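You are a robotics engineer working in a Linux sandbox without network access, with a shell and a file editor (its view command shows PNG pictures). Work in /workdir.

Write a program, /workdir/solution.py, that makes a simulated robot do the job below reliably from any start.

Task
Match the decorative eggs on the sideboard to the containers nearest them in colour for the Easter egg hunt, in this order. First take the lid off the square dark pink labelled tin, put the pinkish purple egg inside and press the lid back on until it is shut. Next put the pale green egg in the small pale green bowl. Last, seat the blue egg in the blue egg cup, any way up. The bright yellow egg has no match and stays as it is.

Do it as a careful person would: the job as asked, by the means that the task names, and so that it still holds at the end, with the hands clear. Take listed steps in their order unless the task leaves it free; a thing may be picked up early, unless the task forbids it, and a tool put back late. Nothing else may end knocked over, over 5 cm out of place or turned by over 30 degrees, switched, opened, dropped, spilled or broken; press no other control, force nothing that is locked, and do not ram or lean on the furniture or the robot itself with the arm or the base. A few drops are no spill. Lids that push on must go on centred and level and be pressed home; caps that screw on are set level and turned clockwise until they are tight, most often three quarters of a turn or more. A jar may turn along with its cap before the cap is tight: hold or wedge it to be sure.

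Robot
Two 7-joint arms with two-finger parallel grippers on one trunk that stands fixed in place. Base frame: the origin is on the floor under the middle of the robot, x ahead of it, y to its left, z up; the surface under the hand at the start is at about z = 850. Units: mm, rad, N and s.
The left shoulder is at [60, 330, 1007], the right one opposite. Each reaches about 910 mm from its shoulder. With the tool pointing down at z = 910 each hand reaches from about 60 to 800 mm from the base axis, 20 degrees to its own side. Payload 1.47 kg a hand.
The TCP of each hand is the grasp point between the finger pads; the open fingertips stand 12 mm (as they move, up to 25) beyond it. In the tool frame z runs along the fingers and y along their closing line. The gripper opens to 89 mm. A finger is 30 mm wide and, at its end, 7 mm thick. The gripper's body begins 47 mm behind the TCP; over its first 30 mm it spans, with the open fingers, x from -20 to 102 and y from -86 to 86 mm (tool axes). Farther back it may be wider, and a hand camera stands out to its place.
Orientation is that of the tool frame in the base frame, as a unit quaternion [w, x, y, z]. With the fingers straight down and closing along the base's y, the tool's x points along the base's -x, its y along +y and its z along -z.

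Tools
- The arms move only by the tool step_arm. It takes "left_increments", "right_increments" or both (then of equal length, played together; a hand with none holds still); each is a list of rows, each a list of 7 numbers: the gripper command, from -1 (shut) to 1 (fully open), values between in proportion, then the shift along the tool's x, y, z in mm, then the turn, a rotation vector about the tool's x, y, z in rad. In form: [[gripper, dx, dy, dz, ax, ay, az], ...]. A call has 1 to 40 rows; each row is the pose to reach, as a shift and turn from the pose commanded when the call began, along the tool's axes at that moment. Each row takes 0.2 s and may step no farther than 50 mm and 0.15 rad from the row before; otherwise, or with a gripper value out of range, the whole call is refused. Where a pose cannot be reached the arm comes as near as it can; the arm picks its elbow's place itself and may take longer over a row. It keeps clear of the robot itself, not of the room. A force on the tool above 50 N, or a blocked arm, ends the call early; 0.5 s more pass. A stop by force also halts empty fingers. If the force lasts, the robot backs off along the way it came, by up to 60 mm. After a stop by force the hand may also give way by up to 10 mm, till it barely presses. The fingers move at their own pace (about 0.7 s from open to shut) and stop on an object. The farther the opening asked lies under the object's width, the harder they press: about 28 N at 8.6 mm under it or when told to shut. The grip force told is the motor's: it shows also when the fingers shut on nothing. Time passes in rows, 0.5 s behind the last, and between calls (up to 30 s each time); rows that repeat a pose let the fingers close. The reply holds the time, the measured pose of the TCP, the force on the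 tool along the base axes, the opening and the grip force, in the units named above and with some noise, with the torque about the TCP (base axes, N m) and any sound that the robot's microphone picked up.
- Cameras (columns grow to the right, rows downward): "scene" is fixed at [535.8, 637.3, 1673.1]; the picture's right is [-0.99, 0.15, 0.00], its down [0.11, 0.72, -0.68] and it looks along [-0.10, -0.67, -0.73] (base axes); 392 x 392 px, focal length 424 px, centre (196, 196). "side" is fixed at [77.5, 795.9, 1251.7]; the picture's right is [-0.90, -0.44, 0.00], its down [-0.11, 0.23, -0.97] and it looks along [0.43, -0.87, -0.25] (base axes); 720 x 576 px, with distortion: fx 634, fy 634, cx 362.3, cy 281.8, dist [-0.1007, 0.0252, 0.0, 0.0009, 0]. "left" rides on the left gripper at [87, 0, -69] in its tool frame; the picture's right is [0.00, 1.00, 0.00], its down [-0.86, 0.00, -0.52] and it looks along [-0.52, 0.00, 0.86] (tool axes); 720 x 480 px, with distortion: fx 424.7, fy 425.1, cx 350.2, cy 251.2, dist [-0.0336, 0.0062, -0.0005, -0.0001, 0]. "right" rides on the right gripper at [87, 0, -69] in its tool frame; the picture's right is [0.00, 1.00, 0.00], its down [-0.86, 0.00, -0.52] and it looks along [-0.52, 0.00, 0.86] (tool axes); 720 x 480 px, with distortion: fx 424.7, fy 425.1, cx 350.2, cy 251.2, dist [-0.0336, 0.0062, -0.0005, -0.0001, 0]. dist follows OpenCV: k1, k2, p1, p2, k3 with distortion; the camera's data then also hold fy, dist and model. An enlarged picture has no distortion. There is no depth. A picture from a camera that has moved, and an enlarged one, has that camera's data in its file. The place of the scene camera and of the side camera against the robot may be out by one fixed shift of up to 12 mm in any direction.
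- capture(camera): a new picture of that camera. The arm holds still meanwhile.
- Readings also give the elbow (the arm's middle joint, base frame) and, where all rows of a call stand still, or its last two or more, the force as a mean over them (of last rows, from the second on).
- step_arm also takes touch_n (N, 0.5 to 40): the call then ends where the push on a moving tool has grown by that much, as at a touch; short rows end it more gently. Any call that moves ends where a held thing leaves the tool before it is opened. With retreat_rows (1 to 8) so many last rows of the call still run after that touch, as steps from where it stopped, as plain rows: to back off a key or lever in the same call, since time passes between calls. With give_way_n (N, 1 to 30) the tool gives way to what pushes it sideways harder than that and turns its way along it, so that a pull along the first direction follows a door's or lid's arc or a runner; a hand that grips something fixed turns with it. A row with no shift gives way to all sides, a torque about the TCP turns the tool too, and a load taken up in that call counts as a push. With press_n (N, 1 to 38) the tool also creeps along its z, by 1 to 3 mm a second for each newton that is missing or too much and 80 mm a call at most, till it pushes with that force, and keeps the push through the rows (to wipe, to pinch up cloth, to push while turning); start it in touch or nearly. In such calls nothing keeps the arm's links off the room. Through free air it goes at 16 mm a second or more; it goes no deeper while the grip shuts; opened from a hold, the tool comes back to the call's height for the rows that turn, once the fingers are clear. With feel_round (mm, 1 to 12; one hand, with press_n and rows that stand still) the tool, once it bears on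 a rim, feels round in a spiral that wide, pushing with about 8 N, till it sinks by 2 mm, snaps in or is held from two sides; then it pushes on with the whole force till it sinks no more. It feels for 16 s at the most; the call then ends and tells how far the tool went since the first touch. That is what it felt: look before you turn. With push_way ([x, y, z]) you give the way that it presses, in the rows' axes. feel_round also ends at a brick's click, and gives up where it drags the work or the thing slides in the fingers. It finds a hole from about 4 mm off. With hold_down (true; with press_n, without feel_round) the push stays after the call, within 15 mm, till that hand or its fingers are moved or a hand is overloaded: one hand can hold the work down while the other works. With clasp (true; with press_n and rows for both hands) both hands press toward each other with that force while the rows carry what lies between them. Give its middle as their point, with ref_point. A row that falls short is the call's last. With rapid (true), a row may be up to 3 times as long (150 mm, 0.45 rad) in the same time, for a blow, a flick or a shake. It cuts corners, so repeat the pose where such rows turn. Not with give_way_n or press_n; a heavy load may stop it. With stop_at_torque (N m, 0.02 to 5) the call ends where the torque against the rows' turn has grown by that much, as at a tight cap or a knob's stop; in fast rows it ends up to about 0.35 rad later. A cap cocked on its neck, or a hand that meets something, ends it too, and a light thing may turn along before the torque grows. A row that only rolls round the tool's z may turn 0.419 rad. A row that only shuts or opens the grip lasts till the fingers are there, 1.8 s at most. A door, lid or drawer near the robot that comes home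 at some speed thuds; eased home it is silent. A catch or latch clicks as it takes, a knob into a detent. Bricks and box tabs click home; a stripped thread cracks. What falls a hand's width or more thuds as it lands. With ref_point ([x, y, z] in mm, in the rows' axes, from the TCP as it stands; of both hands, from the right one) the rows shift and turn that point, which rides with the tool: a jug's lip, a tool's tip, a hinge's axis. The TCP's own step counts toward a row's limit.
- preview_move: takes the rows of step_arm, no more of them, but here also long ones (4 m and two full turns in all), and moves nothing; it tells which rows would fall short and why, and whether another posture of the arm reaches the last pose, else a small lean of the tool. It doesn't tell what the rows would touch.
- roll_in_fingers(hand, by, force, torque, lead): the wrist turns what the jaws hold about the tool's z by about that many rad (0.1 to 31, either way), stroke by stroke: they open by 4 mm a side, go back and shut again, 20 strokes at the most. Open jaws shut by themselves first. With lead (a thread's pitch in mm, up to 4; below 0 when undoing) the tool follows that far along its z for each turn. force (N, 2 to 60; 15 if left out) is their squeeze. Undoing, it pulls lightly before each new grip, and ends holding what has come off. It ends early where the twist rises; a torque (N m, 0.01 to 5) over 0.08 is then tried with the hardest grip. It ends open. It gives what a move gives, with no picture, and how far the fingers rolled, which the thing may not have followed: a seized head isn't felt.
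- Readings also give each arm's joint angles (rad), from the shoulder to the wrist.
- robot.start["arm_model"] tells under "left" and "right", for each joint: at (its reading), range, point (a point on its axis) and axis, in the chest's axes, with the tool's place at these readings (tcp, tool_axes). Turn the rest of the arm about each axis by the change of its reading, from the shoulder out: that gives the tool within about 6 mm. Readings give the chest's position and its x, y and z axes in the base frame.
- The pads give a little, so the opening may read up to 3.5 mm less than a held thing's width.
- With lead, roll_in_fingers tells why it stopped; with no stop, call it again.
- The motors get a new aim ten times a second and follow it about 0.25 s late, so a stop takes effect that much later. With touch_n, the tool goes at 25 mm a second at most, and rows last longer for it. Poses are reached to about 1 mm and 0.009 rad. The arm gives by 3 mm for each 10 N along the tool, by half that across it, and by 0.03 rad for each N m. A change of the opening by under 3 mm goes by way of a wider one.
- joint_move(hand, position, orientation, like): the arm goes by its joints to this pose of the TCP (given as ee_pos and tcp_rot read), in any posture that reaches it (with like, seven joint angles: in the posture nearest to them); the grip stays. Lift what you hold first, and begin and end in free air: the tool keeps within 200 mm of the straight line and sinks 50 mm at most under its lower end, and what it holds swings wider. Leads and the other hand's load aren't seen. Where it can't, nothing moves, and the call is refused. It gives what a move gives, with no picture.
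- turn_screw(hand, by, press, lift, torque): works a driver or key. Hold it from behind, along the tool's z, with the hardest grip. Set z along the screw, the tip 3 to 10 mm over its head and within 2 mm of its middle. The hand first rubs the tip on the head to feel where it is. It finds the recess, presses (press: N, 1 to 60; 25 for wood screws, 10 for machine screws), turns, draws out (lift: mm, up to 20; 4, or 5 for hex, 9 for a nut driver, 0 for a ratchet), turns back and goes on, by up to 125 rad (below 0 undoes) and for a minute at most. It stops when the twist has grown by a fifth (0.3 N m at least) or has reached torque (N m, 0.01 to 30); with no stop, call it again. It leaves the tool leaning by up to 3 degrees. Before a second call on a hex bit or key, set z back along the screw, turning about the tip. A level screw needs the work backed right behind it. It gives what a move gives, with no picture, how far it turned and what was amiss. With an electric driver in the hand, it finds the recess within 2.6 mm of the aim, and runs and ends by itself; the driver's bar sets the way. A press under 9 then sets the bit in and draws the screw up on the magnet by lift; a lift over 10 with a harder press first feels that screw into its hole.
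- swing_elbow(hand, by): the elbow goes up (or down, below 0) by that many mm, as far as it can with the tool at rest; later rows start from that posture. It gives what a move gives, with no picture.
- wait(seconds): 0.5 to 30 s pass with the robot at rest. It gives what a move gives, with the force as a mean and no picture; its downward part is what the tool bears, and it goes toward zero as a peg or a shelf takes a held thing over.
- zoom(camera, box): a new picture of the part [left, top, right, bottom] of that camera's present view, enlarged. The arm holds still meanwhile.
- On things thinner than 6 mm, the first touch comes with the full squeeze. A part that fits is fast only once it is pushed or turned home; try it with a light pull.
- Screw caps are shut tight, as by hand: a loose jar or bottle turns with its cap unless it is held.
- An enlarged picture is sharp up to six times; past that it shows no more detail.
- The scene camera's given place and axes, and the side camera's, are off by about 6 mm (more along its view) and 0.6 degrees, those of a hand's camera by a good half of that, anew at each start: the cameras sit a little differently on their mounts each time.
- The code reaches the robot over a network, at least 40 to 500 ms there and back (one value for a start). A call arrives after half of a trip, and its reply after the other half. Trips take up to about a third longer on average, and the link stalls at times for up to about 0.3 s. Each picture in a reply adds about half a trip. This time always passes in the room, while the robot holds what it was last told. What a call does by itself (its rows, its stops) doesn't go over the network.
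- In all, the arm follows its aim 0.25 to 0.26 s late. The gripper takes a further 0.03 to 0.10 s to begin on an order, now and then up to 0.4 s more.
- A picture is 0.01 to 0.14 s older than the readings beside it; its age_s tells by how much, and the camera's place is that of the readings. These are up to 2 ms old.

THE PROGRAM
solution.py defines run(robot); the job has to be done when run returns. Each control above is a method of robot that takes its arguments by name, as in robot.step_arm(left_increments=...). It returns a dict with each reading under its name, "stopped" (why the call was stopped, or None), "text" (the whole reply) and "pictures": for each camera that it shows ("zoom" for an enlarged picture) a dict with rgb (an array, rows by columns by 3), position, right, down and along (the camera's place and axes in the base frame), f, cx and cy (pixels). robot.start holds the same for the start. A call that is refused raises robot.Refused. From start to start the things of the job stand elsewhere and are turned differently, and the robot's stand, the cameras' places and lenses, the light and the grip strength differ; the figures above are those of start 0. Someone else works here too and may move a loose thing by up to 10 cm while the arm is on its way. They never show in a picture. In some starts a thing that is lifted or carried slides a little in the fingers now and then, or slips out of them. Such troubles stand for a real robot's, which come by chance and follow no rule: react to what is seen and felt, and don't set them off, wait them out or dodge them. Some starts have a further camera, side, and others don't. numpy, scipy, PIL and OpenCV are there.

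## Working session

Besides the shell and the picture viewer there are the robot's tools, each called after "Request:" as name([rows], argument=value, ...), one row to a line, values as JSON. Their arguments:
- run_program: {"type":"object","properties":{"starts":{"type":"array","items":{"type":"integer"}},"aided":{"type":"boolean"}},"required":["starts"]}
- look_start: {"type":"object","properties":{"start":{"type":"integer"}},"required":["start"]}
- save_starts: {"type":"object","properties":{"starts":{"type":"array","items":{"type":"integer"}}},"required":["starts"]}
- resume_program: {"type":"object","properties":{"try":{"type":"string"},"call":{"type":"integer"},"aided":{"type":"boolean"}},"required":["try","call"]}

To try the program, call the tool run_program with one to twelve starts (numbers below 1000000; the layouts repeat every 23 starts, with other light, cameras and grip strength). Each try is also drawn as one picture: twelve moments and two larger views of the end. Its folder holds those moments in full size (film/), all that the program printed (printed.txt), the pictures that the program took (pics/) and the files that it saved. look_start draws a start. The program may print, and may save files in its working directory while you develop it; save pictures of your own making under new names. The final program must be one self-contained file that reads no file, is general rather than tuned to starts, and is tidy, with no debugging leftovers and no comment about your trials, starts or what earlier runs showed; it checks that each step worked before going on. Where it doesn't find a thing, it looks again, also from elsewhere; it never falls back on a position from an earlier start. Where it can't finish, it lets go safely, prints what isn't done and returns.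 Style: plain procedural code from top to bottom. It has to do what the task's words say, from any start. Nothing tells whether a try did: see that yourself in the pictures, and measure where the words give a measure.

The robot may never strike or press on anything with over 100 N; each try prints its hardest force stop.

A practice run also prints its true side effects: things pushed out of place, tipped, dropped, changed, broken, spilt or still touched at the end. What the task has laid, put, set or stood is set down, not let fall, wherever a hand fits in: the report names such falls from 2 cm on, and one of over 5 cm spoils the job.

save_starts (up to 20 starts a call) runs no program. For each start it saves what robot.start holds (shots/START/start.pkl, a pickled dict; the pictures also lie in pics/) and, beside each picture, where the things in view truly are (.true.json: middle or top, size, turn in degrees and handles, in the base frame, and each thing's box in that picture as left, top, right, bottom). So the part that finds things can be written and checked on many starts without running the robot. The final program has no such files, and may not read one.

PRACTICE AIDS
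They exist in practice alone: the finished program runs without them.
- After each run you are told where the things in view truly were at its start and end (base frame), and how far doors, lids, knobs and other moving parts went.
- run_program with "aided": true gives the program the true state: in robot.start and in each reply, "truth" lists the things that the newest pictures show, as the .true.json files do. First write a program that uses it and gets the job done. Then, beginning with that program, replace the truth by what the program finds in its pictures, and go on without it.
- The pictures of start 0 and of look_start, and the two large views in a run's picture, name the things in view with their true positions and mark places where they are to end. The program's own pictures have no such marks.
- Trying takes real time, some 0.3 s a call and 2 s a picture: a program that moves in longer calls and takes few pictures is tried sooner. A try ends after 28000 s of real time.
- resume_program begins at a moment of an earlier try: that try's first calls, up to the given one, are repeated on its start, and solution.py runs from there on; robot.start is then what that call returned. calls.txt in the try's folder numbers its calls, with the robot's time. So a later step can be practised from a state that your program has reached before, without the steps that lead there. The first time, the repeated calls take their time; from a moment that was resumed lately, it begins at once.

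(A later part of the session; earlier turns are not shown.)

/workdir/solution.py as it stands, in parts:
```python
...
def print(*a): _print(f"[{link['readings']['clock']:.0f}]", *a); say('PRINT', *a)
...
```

```bash
cd /workdir; grep -B8 -A22 "Trouble" runs/026_start215/log.txt | cut -c1-170; grep -E "burden|snap" runs/026_start212/log.txt | cut -c1-170; grep -h INSIDE runs/026_start2{14,16,22}/log.txt
```

```text
  12.2 5 approach r [ 277.1 -160.6 1224.4] e [-0.   0.4  0. ] F [-0.2  0.  -0.4] w 88.8
  14.8 6 approach r [ 371.3 -147.8 1135.6] e [-0.3  0.   0.1] F [ 0.2 -0.6  0.1] w 88.8
  17.4 7 approach r [ 458.8 -204.  1029.5] e [ 0.5 -0.6 -0.2] F [-0.3  0.9 -0.2] w 88.8
  17.4 LOOK 2 r approach shut1 pink0 gree1
  19.2 9 grip_lid r [ 458.1 -204.9  991.8] e [-1.4 -1.4 -0.9] F [ 0.2 -0.1  0.2] w 88.8
  21.1 10 close_on_lid r [ 458.3 -204.6  963. ] e [-1.2 -1.1 -1.7] F [-1.  -0.1 -0.3] w 88.8
  22.5 11 set_fingers r [ 458.3 -204.6  963.3] e [-1.2 -1.1 -1.4] F [-0.3  0.2  0.4] w 81.7
  23.7 12 set_fingers l [ 229.8  230.  1270.5] e [-0.2  0.   0.5] F [-0.   0.1  0. ] w 88.7
  23.7 PRINT Trouble: the left arm has no free way.
  25.1 13 set_fingers r [ 458.3 -204.6  963.3] e [-1.2 -1.1 -1.4] F [0.  0.2 0. ] w 88.9
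  26.3 14 withdraw r [ 459.1 -204.2  991.5] e [-0.4 -0.7 -1.2] F [0.  0.8 0.3] w 88.9
  27.7 15 withdraw r [ 458.1 -202.5 1028.6] e [-0.2  0.9 -1.1] F [-0.9 -0.4 -0.4] w 88.9
  35.9 17 park r [ 373.5 -134.9 1122.4] e [-0.3 -0.6  0.2] F [ 0.3 -0.7  0. ] w 88.9
  37.9 18 park r [ 279.7 -128.2 1205.8] e [ 0.1 -0.4 -0.4] F [0.  0.6 0.5] w 88.9
  40.0 19 park r [ 222.3 -175.9 1259.4] e [-0.4 -0.5 -0.5] F [0.1 0.6 0.2] w 88.9
  42.0 20 park r [ 230.4 -230.4 1269.7] e [ 0.4 -0.4 -0.3] F [ 0.9  1.1 -0.3] w 88.9
  42.0 LOOK 3 l overview bowl0 teap0 cup0 shut0 pink0 blue0 yell0
  42.0 LOOK 4 r overview bowl0 lamp0 cup0 shut0 pink0 blue0 gree0 yell0
  47.3 23 approach r [ 313.3 -142.9 1183.1] e [-0.7 -0.   0.1] F [ 0.1 -0.1  0.6] w 88.9
  49.4 24 approach r [ 459.1 -203.5 1032.2] e [-0.4 -0.   0.1] F [0.9 0.5 0.1] w 88.9
  49.4 LOOK 5 r approach lamp0 shut1 gree0
  51.2 26 grip_lid r [ 459.6 -203.2  995.2] e [-0.7 -0.2  0.1] F [0.5 0.1 0.2] w 88.9
  53.1 27 close_on_lid r [ 460.4 -201.9  967.4] e [0.1 1.1 0.3] F [ 0.5 -0.2 -0.3] w 88.9
  55.2 28 set_fingers r [ 460.6 -202.   967.9] e [0.3 1.  0.8] F [0.1 0.1 0.9] w 81.8
  56.4 29 set_fingers l [ 229.8  230.  1270.5] e [-0.2  0.   0.5] F [ 0.  -0.2  0.1] w 88.7
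  57.9 30 pull_lid_off l [ 346.   170.  1188.4] e [ 0.3 -0.1 -0.4] F [-0.1 -1.  -0.8] w 88.7
  59.3 31 pull_lid_off l [ 387.9   86.4 1099.1] e [ 0.5  0.5 -0.3] F [0.7 0.3 0.1] w 88.7
  60.7 32 pull_lid_off l [ 320.8   -2.8 1002.2] e [-0.3 -0.1  0.2] F [-0.4  0.8 -0.5] w 88.7
  62.0 33 pull_lid_off l [354.2 -94.7 974.4] e [-0.3 -0.5 -0.2] F [-0.1  0.   0.1] w 88.7
  63.4 34 pull_lid_off l [ 416.5 -145.9  940.1] e [-0.6 -0.5  0.6] F [-0.1 -0.5  0.2] w 88.7
  66.4 35 grip_tin l [ 443.9 -180.3  908.3] e [-0.2  1.1  0.3] F [ 0.4  0.3 -1.6] w 88.7
  44.8 21 burden r [513.6 -62.  993.6] e [0.4 0.  0. ] F [-0.   0.  -0.1] w 82.1
 148.9 80 burden r [512.9 -62.  971.5] e [-0.6 -0.3  0. ] F [ 0.1  0.  -0.2] w 81.7
 162.5 85 press_lid r [514.3 -60.1 990.1] e [ 1.3  1.3 14.8] F [-5.  -2.8 21.1] w 0.0 heard: snap
 174.9 91 burden r [514.7 -61.6 970.5] e [ 0.7  0.5 -1. ] F [ 0.   0.1 -2.7] w 81.5
 120.5 INSIDE pink True
 224.0 INSIDE green True
 282.4 INSIDE blue False
 287.1 INSIDE blue True
 115.5 INSIDE pink False
 126.2 INSIDE pink True
 222.7 INSIDE green True
 278.2 INSIDE blue True
 105.5 INSIDE pink True
 199.2 INSIDE green False
 201.5 INSIDE green True
 248.1 INSIDE blue True
```

View /workdir/runs/026_start212/film.png

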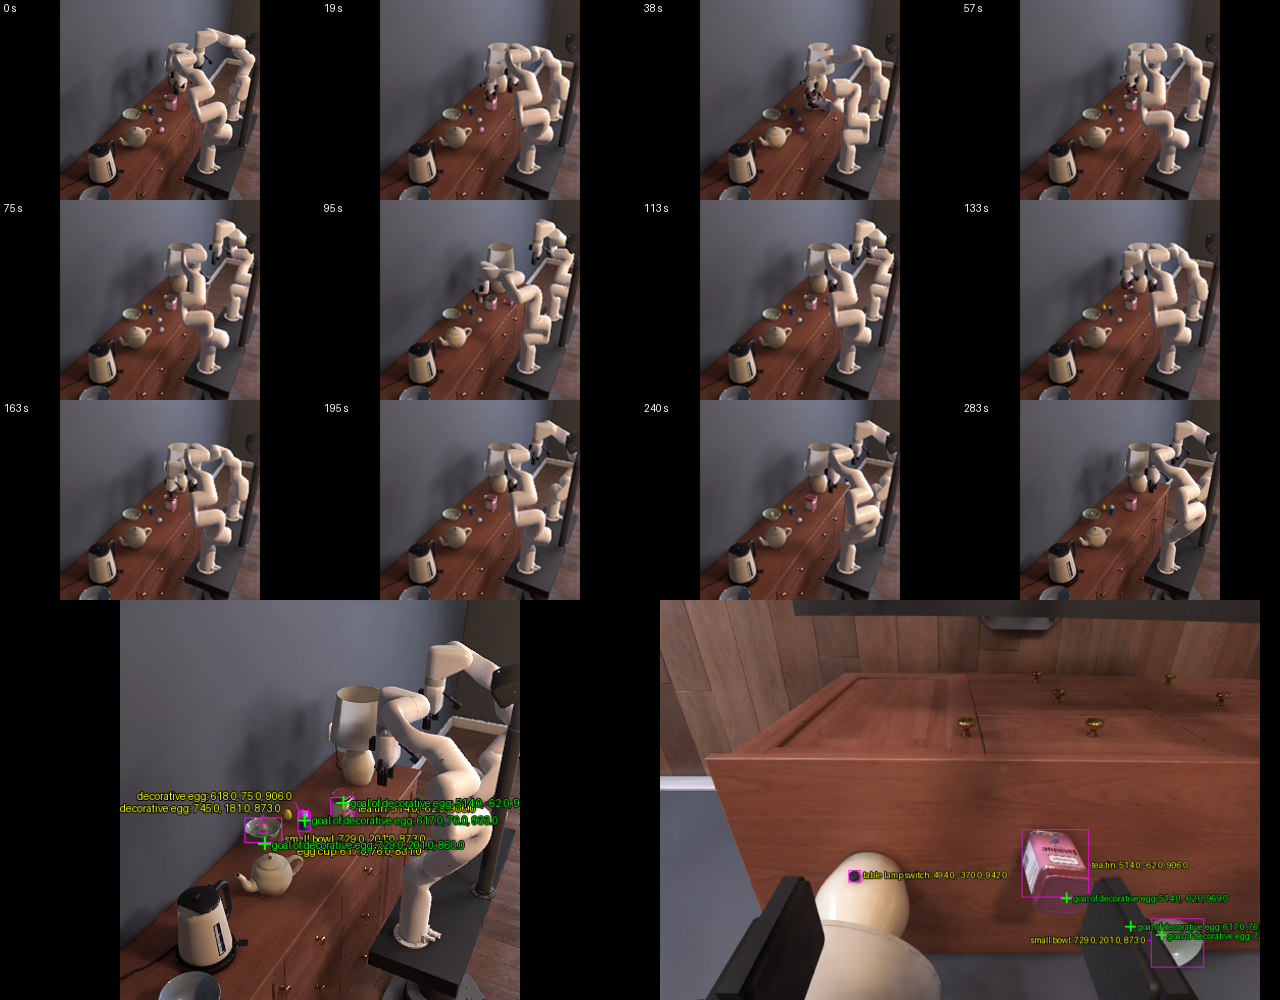

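```bash
cd /workdir && cat build.sh && bash build.sh final && wc solution.py && python -c "import solution; print('ok', solution.run)" && sed -n 1,420p solution.py
```

```text
cd /workdir; B="src/1_head.py src/2_vision.py src/3_motion.py src/4_task.py"
case $1 in final) cat $B;; log) cat $B src/8_log.py;; chaos) cat $B src/8_log.py; echo "CHAOS_MOVES, CHAOS_SLIP = $2, $3"; cat src/7_chaos.py;; esac > solution.py
 1459  9233 70112 solution.py
ok <function run at 0x7f04ad1ab2e0>
"""Match the decorative eggs to their containers.

One hand pulls the lid off the tin while the other holds the tin, and lays the lid on the sideboard.
The pink egg is lowered into the tin; the lid is set on again, pressed home and tried with a light
pull. Then the green egg is set in the bowl and the blue egg in the egg cup. Each step is done by
whichever hand has more room for it.

Things are found by fitting their outlines to the pictures of the hand cameras, and once more from
close by before they are touched. Every move is first simulated with a model of the arm and checked
against what was found. Units: mm, rad, N.
"""
import itertools

import cv2
import numpy as np
from scipy.sparse.csgraph import dijkstra
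from scipy.spatial.distance import cdist
from scipy.spatial.transform import Rotation

HANDS = ("left", "right")
SIDES = {"left": 1, "right": -1}
UP = np.array([0.0, 0.0, 1.0])
TABLE = 850.0
TABLE_DEPTH = 460.0
OPEN = 89.0
TIN_WIDTH, TIN_HEIGHT = 74.0, 113.0
TIN_WEIGHT = 2.7
LID_WIDTH, LID_HEIGHT, LID_SEAT = 82.0, 18.0, 98.0
CUP_HEIGHT = 62.0
BOWL_FLOOR = 6.0
EGGS = {"pink": (37.5, 50.0), "blue": (37.5, 50.0), "green": (33.0, 44.0), "yellow": (36.0, 50.0)}
BLUNT_SHARE = 0.43
ATTEMPTS = 5
TIN_SHIFT = 38.0
TINS = ("shut tin", "open tin")
ORNAMENTS = ("lamp", "teapot")
HOMES = {"pink": "open tin", "green": "bowl", "blue": "cup"}
GOALS = {"pink": "the pink egg in the tin", "lid": "the lid pressed back on",
         "green": "the green egg in the bowl", "blue": "the blue egg in the egg cup"}
# Where to try the lid on the rim, the likeliest first: along the fingers' pads, across them, and turned.
TAPS = sorted(itertools.product((0, -1.4, 1.4, -2.8, 2.8), (0, 1.3, -1.3), (0, 0.02, -0.02)),
              key=lambda tap: np.linalg.norm(np.divide(tap, (1.3, 0.9, 0.013))))[:33]

# Round things as stacks of convex pieces, each a list of (radius, height).
PROFILES = {
    "bowl": [[(32, 0), (46, 8), (61, 25), (69, 46)]],
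    "lamp": [[(56, 0), (70, 35), (76, 75), (70, 120), (35, 200)], [(130, 220), (105, 420)]],
    "teapot": [[(45, 0), (66, 30), (70, 58), (62, 92), (42, 116)]],
    "cup": [[(21, 0), (21, 2), (10, 13)], [(10, 13), (10, 26)], [(10, 26), (18, 31), (23, 39), (25, 62)]],
}

link = {}     # the robot, its last readings and the place of the wall
arms = {}     # per hand: kinematic model, commanded pose, opening, camera mount and load
things = {}   # name -> place [x, y, z, yaw, tilt] of its foot (an egg: of its widest part)
missing = {}  # name -> last place of a thing that was not seen there again; the arms still keep clear of it
done = set()  # the eggs that are in their containers, and the lid once it is pressed home
chance = np.random.default_rng(0)


class Trouble(Exception):
    """A step went wrong; it may be tried again from a fresh look."""


class NoWay(Trouble):
    """There is no room for a move, or the present grip does not do for it."""


def holder(name):
    return next((hand for hand in HANDS if arms[hand]["load"] == name), None)


def title(name):
    return name + " egg" if name in EGGS else name.split()[-1]


# ---------------------------------------------------------------- geometry

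def turn(vector):
    return Rotation.from_rotvec(vector).as_matrix()


def heading(azimuth):
    return np.array([np.cos(azimuth), np.sin(azimuth), 0.0])


def wrap(angle, period=2 * np.pi):
    return (angle + period / 2) % period - period / 2


def attitude(place):
    """Axes of a thing: its z leans by the tilt towards the yaw."""
    cy, sy, ct, st = np.cos(place[3]), np.sin(place[3]), np.cos(place[4]), np.sin(place[4])
    return np.array([[cy * ct, -sy, cy * st], [sy * ct, cy, sy * st], [-st, 0.0, ct]])


def fingertip(opening):
    """How far the fingertips stand beyond the TCP; they swing forward as they shut."""
    return np.sqrt(55.0 ** 2 - (opening / 2 - 9.0) ** 2) - 30.0


def round_piece(profile, count=20):
    angles = np.linspace(0, 2 * np.pi, count, endpoint=False)
    return np.array([[r * np.cos(a), r * np.sin(a), z] for r, z in profile for a in angles])


def square_piece(width, corner, heights):
    points = [(width / 2 - corner) * np.sqrt(2) * heading(np.pi / 4 + k * np.pi / 2)
              + corner * heading(k * np.pi / 2 + a) + z * UP
              for z in heights for k in range(4) for a in np.linspace(0, np.pi / 2, 5)]
    return np.array(points)


def egg_piece(width, length):
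    profile = [(width / 2 * np.cos(a), length * np.sin(a) * (BLUNT_SHARE if a < 0 else 1 - BLUNT_SHARE))
               for a in np.linspace(-1.45, 1.45, 13)]
    return round_piece(profile, 16)


# What shows of each thing, as convex pieces; the larger things come first.
LID_SHAPE = np.vstack([square_piece(77.2, 14, [0.7]), square_piece(75.5, 15, [17.2]), square_piece(71, 14, [18.3])])
TIN_SHAPE = square_piece(73, 12, [0, LID_SEAT])
SHAPES = {**{name: [round_piece(piece) for piece in pieces] for name, pieces in PROFILES.items()},
          "shut tin": [np.vstack([TIN_SHAPE, LID_SHAPE + (LID_SEAT + 1) * UP])],
          "open tin": [np.vstack([TIN_SHAPE, square_piece(71.5, 12, [TIN_HEIGHT + 1.5])])],
          "lid": [LID_SHAPE], **{name: [egg_piece(*size)] for name, size in EGGS.items()}}
CREASES = {"lid": square_piece(75.5, 15, [16])}   # edges that show inside an outline


def pose_of(place):
    return place[:3], attitude(place)


def displaced(pose, move):
    return pose[0] + move[:3], turn(move[3:]) @ pose[1]


def held_like(tool, pose):
    """A thing's offset and axes in the tool frame."""
    return tool[1].T @ (pose[0] - tool[0]), tool[1].T @ pose[1]


def pose_gap(pose, other):
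    """How unlike two poses are, in mm; a turn counts by the way it makes at 60 mm."""
    return np.linalg.norm(pose[0] - other[0]) + 60 * Rotation.from_matrix(pose[1].T @ other[1]).magnitude()


def pieces_at(name, pose):
    return [pose[0] + piece @ pose[1].T for piece in SHAPES[name]]


def resting_places(name, x, y):
    """The ways in which a thing can rest on the sideboard at x, y."""
    if name in EGGS:
        width, length = EGGS[name]
        lying = [[x, y, TABLE + width / 2, yaw, np.pi / 2] for yaw in np.arange(8) * np.pi / 4]
        return np.array([[x, y, TABLE + BLUNT_SHARE * length, 0.0, 0.0]] + lying)
    yaws = [0.0] if name in PROFILES else np.arange(6) * np.pi / 12
    return np.array([[x, y, TABLE, yaw, 0.0] for yaw in yaws])


# ---------------------------------------------------------------- seeing

LENS = np.array([86.6, 0.0, -68.6])
LENS_AXES = np.array([[0, 1, 0], [-0.8563, 0, -0.5165], [-0.5165, 0, 0.8563]])
MOUNT_PLAY = np.array([3.0, 3.0, 6.0, 0.005, 0.005, 0.005])
# Outline edges of a finger, as (x, y beyond the pad, z from the tip): from, to, number of samples.
FINGER_EDGES = [((15, 2, -1.3), (15, 6, -1.3), 6), ((10, 0, -1.3), (-11, 0, -1.3), 16),
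                ((-14.3, 0, -5), (-14.3, 0, -22), 12), ((15, 7.6, -2), (15, 7.6, -10), 8),
                ((9, 13.1, -15), (9, 13.1, -30), 10)]

# Tint and warmth of each thing, how far they range, and the share of the thing that shows them at the least.
COLOURS = {"wood": (0.36, 0.83, 0.14, 0.36, 1), "wall": (0.1, -0.04, 0.09, 0.18, 1),
           "lamp": (0.06, 0.42, 0.17, 0.4, 0.6), "teapot": (0.02, 0.25, 0.1, 0.28, 0.7),
           "bowl": (-0.08, 0.14, 0.11, 0.28, 0.7), "cup": (0.06, -1.1, 0.4, 0.8, 0.08),
           "shut tin": (0.78, 0.5, 0.28, 0.55, 0.5), "lid": (0.78, 0.5, 0.28, 0.55, 0.5),
           "open tin": (0.15, 0.15, 0.25, 0.4, 0.6), "pink": (0.38, 0.05, 0.17, 0.3, 0.7),
           "blue": (0.04, -0.12, 0.11, 0.3, 0.7), "green": (-0.05, 0.36, 0.11, 0.33, 0.7),
           "yellow": (-0.63, 1.2, 0.3, 0.6, 0.7)}
# How well a thing must match: in a container, where it was before, and at a new place.
INSIDE, SEEN, FOUND = 0.42, 0.5, 0.66
EDGE = 0.3           # the contrast of a fair edge
GLARE = 235          # brighter pixels have lost their colour
OUTLINE_STEP = 2.5   # pixels
TRIALS = chance.normal(size=(1000, 6)) * chance.uniform(0.3, 1.1, (1000, 1))
HANDLE_SWEEP = round_piece([(120, 50), (125, 115)])
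BALL = egg_piece(2, 2)[::3]


def straighten(picture):
    """The picture without lens distortion, and its centre."""
    centre = np.array([picture["cx"], picture["cy"]]) - 0.5
    matrices = [np.array([[picture["f"], 0, centre[0]], [0, fy, centre[1]], [0, 0, 1]])
                for fy in (picture.get("fy", picture["f"]), picture["f"])]
    distortion = np.array(picture.get("dist", np.zeros(5)), float)
    return cv2.undistort(np.ascontiguousarray(picture["rgb"]), matrices[0], distortion, None, matrices[1]), centre


def fit_mount(picture, opening):
    """Shift and turn of a hand camera on its mount, from the fingers' edges; and how well they fit."""
    rgb, centre = straighten(picture)
    image = np.log(cv2.GaussianBlur(rgb.astype(np.float32), (0, 0), 1.0) + 15)
    slopes = [cv2.Sobel(image, -1, 1 - k, k, ksize=1) / 2 for k in (0, 1)]
    finger = np.vstack([np.linspace(a, b, n) for a, b, n in FINGER_EDGES]) + [0, opening / 2, fingertip(opening)]
    along = np.vstack([np.tile(np.subtract(b, a), (n, 1)) for a, b, n in FINGER_EDGES])
    points = (np.vstack([finger, finger * [1, -1, 1]]) - LENS) @ LENS_AXES.T
    along = np.vstack([along, along * [1, -1, 1]]) @ LENS_AXES.T

    def pixels(local, mount):
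        local = (local - mount[:3]) @ turn(mount[3:])
        return centre + picture["f"] * local[:, :2] / local[:, 2:]

    mount = np.zeros(6)
    normals = (pixels(points + 0.01 * along, mount) - pixels(points, mount))[:, ::-1] * [1, -1]
    normals /= np.linalg.norm(normals, axis=1, keepdims=True)

    def contrast(where):
        dx, dy = (cv2.remap(slope, where.astype(np.float32), None, cv2.INTER_LINEAR) for slope in slopes)
        return np.linalg.norm(dx * normals[:, :1] + dy * normals[:, 1:], axis=-1)

    across = np.arange(-10, 10.1, 0.6)
    shifts = np.array(list(itertools.product(np.arange(-22, 22.1, 1.25), across, across)))[:, ::-1]
    scores = []
    for part in np.array_split(shifts, 10):
        local = points - part[:, None]
        scores.extend(np.minimum(contrast(centre + picture["f"] * local[..., :2] / local[..., 2:]), 0.04).mean(1))
    mount[:3] = shifts[np.argmax(scores)]
    for reach in (4, 3, 2, 2):
        now = pixels(points, mount)
        offsets = np.arange(-reach, reach + 0.01, 0.1)
        strength = contrast(now + offsets[:, None, None] * normals)
        errors = offsets[strength.argmax(0)]
        weights = np.minimum(strength.max(0) / 0.05, 1) / (1 + (3 * errors / reach) ** 2)
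        jacobian = np.column_stack([((pixels(points, mount + step) - now) * normals).sum(1) / step.sum()
                                    for step in np.diag(MOUNT_PLAY / 100)])
        stiffness = jacobian.T @ (jacobian * weights[:, None]) + np.diag(MOUNT_PLAY ** -2)
        mount = mount + np.linalg.solve(stiffness, jacobian.T @ (weights * errors) - mount / MOUNT_PLAY ** 2)
    return mount, weights.reshape(2, -1).mean(1).min()


def project(view, points):
    local = (points - view["position"]) @ view["axes"].T
    return view["centre"] + view["f"] * local[..., :2] / np.maximum(local[..., 2:], 10.0)


def sample(image, pixels, outside=0):
    """Values of an image at a table of pixels."""
    return cv2.remap(image, pixels.astype(np.float32), None, cv2.INTER_LINEAR, borderValue=outside)


def cover(view, pieces, grow=0):
    """A mask of what these convex pieces cover in the picture, grown by a few pixels."""
    mask = np.zeros(view["rgb"].shape[:2], np.uint8)
    for piece in pieces:
        piece = piece[(piece - view["position"]) @ view["axes"][2] > 10]
        if len(piece):
            hull = cv2.convexHull(np.round(project(view, piece) * 16).astype(np.int32))
            cv2.fillConvexPoly(mask, hull, 1, shift=4)
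    return cv2.dilate(mask, np.ones((2 * grow + 1, 2 * grow + 1), np.uint8))


def sort_colours(rgb):
    """Tint and warmth of each pixel, which don't depend on how bright the light is."""
    red, green, blue = cv2.split(np.log(cv2.GaussianBlur(rgb.astype(np.float32), (0, 0), 1.0) + 4))
    return cv2.merge([red + 0.8 * blue - 1.8 * green, red - blue])


def colour_cast(rgb):
    """A camera's colour cast, from the wood of the sideboard."""
    colours = sort_colours(rgb)
    wood = colours[(colours[..., 0] > 0.18) & (colours[..., 0] < 0.58) & (colours[..., 1] > 0.55)]
    return (np.median(wood, axis=0) - COLOURS["wood"][:2]).astype(np.float32) if len(wood) > 5000 else 0


def likeness(colours, name):
    """How much colours are like those of a thing, from 0 to 1."""
    tint, warmth, tint_range, warmth_range, _ = COLOURS[name]
    distance = np.hypot((colours[..., 0] - tint) / tint_range, (colours[..., 1] - warmth) / warmth_range)
    return np.clip(2.5 - 2 * distance, 0, 1).astype(np.float32)


def make_view(hand, picture):
    """A hand camera's picture, ready for measuring: true camera pose, edges, colours and what the robot hides."""
    rgb, centre = straighten(picture)
    mount, axes = arms[hand]["mount"], np.array([picture["right"], picture["down"], picture["along"]], float)
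    view = {"hand": hand, "rgb": rgb, "centre": centre, "f": picture["f"],
            "colours": sort_colours(rgb) - arms[hand]["cast"],
            "position": picture["position"] + mount[:3] @ axes, "axes": turn(mount[3:]).T @ axes,
            "shades": np.log(cv2.GaussianBlur(rgb.astype(np.float32), (0, 0), 0.8) + 12)}
    view["wood"] = likeness(view["colours"], "wood")
    view["tool"] = picture["position"] - axes.T @ LENS_AXES @ LENS, axes.T @ LENS_AXES
    tip, pad = fingertip(arms[hand]["opening"]), arms[hand]["opening"] / 2
    boxes = [list(itertools.product((-16, 16), (side * (pad + near), side * (pad + far)), (tip - back, tip - front)))
             for side in (-1, 1) for near, far, back, front in ((0, 8, 42, 0), (5, 15, 42, 10), (2, 45, 60, 38))]
    other = other_hand(hand)
    centres, radii, _ = arm_balls(other, posture(other)[None], arms[other]["opening"])
    balls = [centre + (radius + 5) * BALL for centre, radius in zip(centres[0], radii)]
    view["robot"] = cover(view, [view["tool"][0] + np.array(box) @ view["tool"][1].T for box in boxes] + balls, 3)
    view["robot"][(rgb == 0).all(-1)] = 1
    return view


def outline(view, name, pose, hidden):
    """Points along the part of a thing's outline that is in view, its normals there, and how much of it that is."""
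    rings, pieces = [], pieces_at(name, pose)
    for piece in pieces + ([pose[0] + CREASES[name] @ pose[1].T] if name in CREASES else []):
        hull = cv2.convexHull(project(view, piece).astype(np.float32), returnPoints=False)[:, 0]
        rings.append(piece[np.append(hull, hull[0])])
    points, normals = [], []
    for ring in rings:
        legs = np.diff(project(view, ring), axis=0)
        lengths = np.append(0, np.cumsum(np.linalg.norm(legs, axis=1)))
        along = np.arange(0.1, min(lengths[-1], 20000), OUTLINE_STEP)
        points.append(np.column_stack([np.interp(along, lengths, column) for column in ring.T]))
        normals.append((legs[:, ::-1] * [1, -1] / np.diff(lengths)[:, None])[np.searchsorted(lengths, along) - 1])
    points, normals = np.vstack(points), np.vstack(normals)
    pixels, outer = project(view, points), np.ones(len(points), bool)
    for ring in rings if len(pieces) > 1 else ():
        corners = project(view, ring)
        legs, spokes = np.diff(corners, axis=0), (pixels + 1.5 * normals)[:, None] - corners[:-1]
        outer &= (legs[:, 0] * spokes[..., 1] - legs[:, 1] * spokes[..., 0] < 0).any(1)
    ahead = (points - view["position"]) @ view["axes"][2] > 20
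    visible = np.flatnonzero(outer & ahead & (sample(hidden, pixels[None], 1)[0] == 0)) if ahead.any() else []
    some = visible[::1 + len(visible) // 120]
    return points[some], normals[some], len(visible) / np.clip(outer.sum(), 1, 500 / OUTLINE_STEP)


def edge_profiles(view, pixels, normals, reach):
    """Along each normal, in half pixels: how much it looks as if a thing ended there."""
    lines = pixels[:, None] + np.arange(-2 * reach - 8, 2 * reach + 9)[:, None] / 2 * normals[:, None]
    shades = cv2.remap(view["shades"], lines.astype(np.float32), None, cv2.INTER_LINEAR,
                       borderMode=cv2.BORDER_REPLICATE)
    wood = sample(view["wood"], lines)
    contrast = np.linalg.norm(shades[:, 11:-5] - shades[:, 5:-11], axis=-1) ** 2
    return contrast / (contrast + EDGE ** 2) * (0.6 + 0.4 * wood[:, 16:]) * (1 - 0.6 * wood[:, :-16])


def fit(view, name, pose, freedoms, hidden, scales):
    """Move a thing within its freedoms (rows of shift and turn) till its outline lies on the picture's edges."""
    amounts = np.zeros(len(freedoms))
    for scale in scales:
        now = displaced(pose, amounts @ freedoms)
        points, normals, _ = outline(view, name, now, hidden)
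        if len(points) < 8:
            break
        pixels = project(view, points)
        moves = freedoms[:, None, :3] + np.cross(freedoms[:, None, 3:], points - now[0])
        slopes = 100 * ((project(view, points + moves / 100) - pixels) * normals).sum(-1)
        reach = int(np.clip(2 * scale * np.linalg.norm(slopes, axis=0).max(), 3, 90))
        profiles = cv2.GaussianBlur(edge_profiles(view, pixels, normals, reach), (0, 1), reach / 6)
        steps = scale * TRIALS[:, :len(freedoms)]
        columns = np.clip(np.round(2 * (steps @ slopes + reach)).astype(int), 0, 4 * reach)
        scores = profiles[np.arange(len(points)), columns].mean(1) - 0.002 * scale * ((amounts + steps) ** 2).sum(1)
        amounts = amounts + steps[np.argsort(-scores)[:8]].mean(0)
    return displaced(pose, amounts @ freedoms)


def edge_support(view, name, pose, hidden):
    """How well a thing's outline lies on edges (0 to 1), and the share of it that is in view."""
    points, normals, share = outline(view, name, pose, hidden)
    if len(points) < 8:
        return 0.0, 0.0
    play = (3.0 if name in ORNAMENTS else 0.8) * view["f"] / np.linalg.norm(pose[0] - view["position"])
    profiles = edge_profiles(view, project(view, points), normals, int(play + 0.9))
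    near, exact = np.minimum(profiles.max(1) / 0.65, 1).mean(), profiles[:, profiles.shape[1] // 2].mean()
    return 0.85 * near + 0.15 * exact, share


def colour_shares(view, name, pose, hidden):
    """How much of a thing's own colour shows in its place and how much wood; of a tin, at its top."""
    pieces = pieces_at(name, pose)
    if name in TINS:
        pieces = [pieces[0][pieces[0][:, 2] > pose[0][2] + TIN_HEIGHT]]
    colours = view["colours"][(cover(view, pieces) > hidden) & (view["rgb"].max(-1) < GLARE)][::3]
    if len(colours) < 25:
        return 0.0, 0.0
    # The cup is white inside, and at times only its inside shows.
    own = np.clip(likeness(colours, name).mean() / COLOURS[name][4], 0.7 * (name == "cup"), 1)
    return own, likeness(colours, "wood").mean()


def best_place(view, name, places, hidden, least_share, doubt):
    """Fit a thing from each of these places on; the first has the benefit of the doubt. Gives support and place."""
    size = np.ptp(SHAPES[name][0][:, 0]) / 7
    freedoms = np.array([[size, 0, 0, 0, 0, 0], [0, size, 0, 0, 0, 0], [0, 0, 0, 0, 0, 0.2]])
    fits = []
    for k, place in enumerate(places):
        turns = name not in PROFILES and (name not in EGGS or place[4] > 1)
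        pose = fit(view, name, pose_of(place), freedoms[:2 + turns], hidden, (1.2, 0.7, 0.3, 0.12, 0.06))
        support, share = edge_support(view, name, pose, hidden)
        yaw = np.arctan2(-pose[1][0, 1], pose[1][1, 1])
        fits.append((support * min(1, share / least_share) ** 2 - doubt * (k > 0), np.array([*pose[0], yaw, place[4]])))
    return max(fits, key=lambda entry: entry[0])


def match(view, name, places, hidden, least_share, doubt=0.0):
    """The place near these at which a thing matches the picture best, in outline and colour; and how well."""
    support, place = best_place(view, name, places, hidden, least_share, doubt)
    own, wood = colour_shares(view, name, pose_of(place), hidden)
    return support * own * np.clip(1.15 - 1.5 * wood, 0, 1), place


def likely_spots(view, name, hidden):
    """Where on the sideboard a thing may be, by colour alone."""
    shape = np.vstack(pieces_at(name, pose_of(resting_places(name, 0, 0)[0])))
    shape = shape[shape[:, 2] < TABLE + 150]
    spacing = min(np.ptp(shape[:, 0]), 100) / 6
    xs = np.arange(link["wall"] - TABLE_DEPTH, link["wall"] - 10, spacing)
    ys = np.arange(-WORK_WIDTH / 2, WORK_WIDTH / 2, spacing)
    grid = np.stack(np.broadcast_arrays(xs[:, None], ys, 0), axis=-1)
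    inner = 0.75 * shape[np.linspace(0, len(shape) - 1, 14).astype(int)] + 0.25 * shape.mean(0)
    evidence = (likeness(view["colours"], name) + 0.5 - 1.5 * view["wood"]) * (1 - hidden)
    evidence *= 0.5 + 0.5 * cover(view, [grid[::4, ::4].reshape(-1, 3) + TABLE * UP], 4)
    score = sum(sample(evidence, project(view, grid + point)) for point in inner) / len(inner)
    peaks = (score - 0.6 * cv2.blur(score, (13, 13))) * (score > 0.2)
    rows, columns = np.nonzero((peaks > 0.25) & (peaks == cv2.dilate(peaks, np.ones((7, 7)))))
    return [grid[rows[k], columns[k], :2] for k in np.argsort(-peaks[rows, columns])[:4]]


def load_pose(view):
    (position, rotation), (offset, axes) = view["tool"], arms[view["hand"]]["hold"]
```

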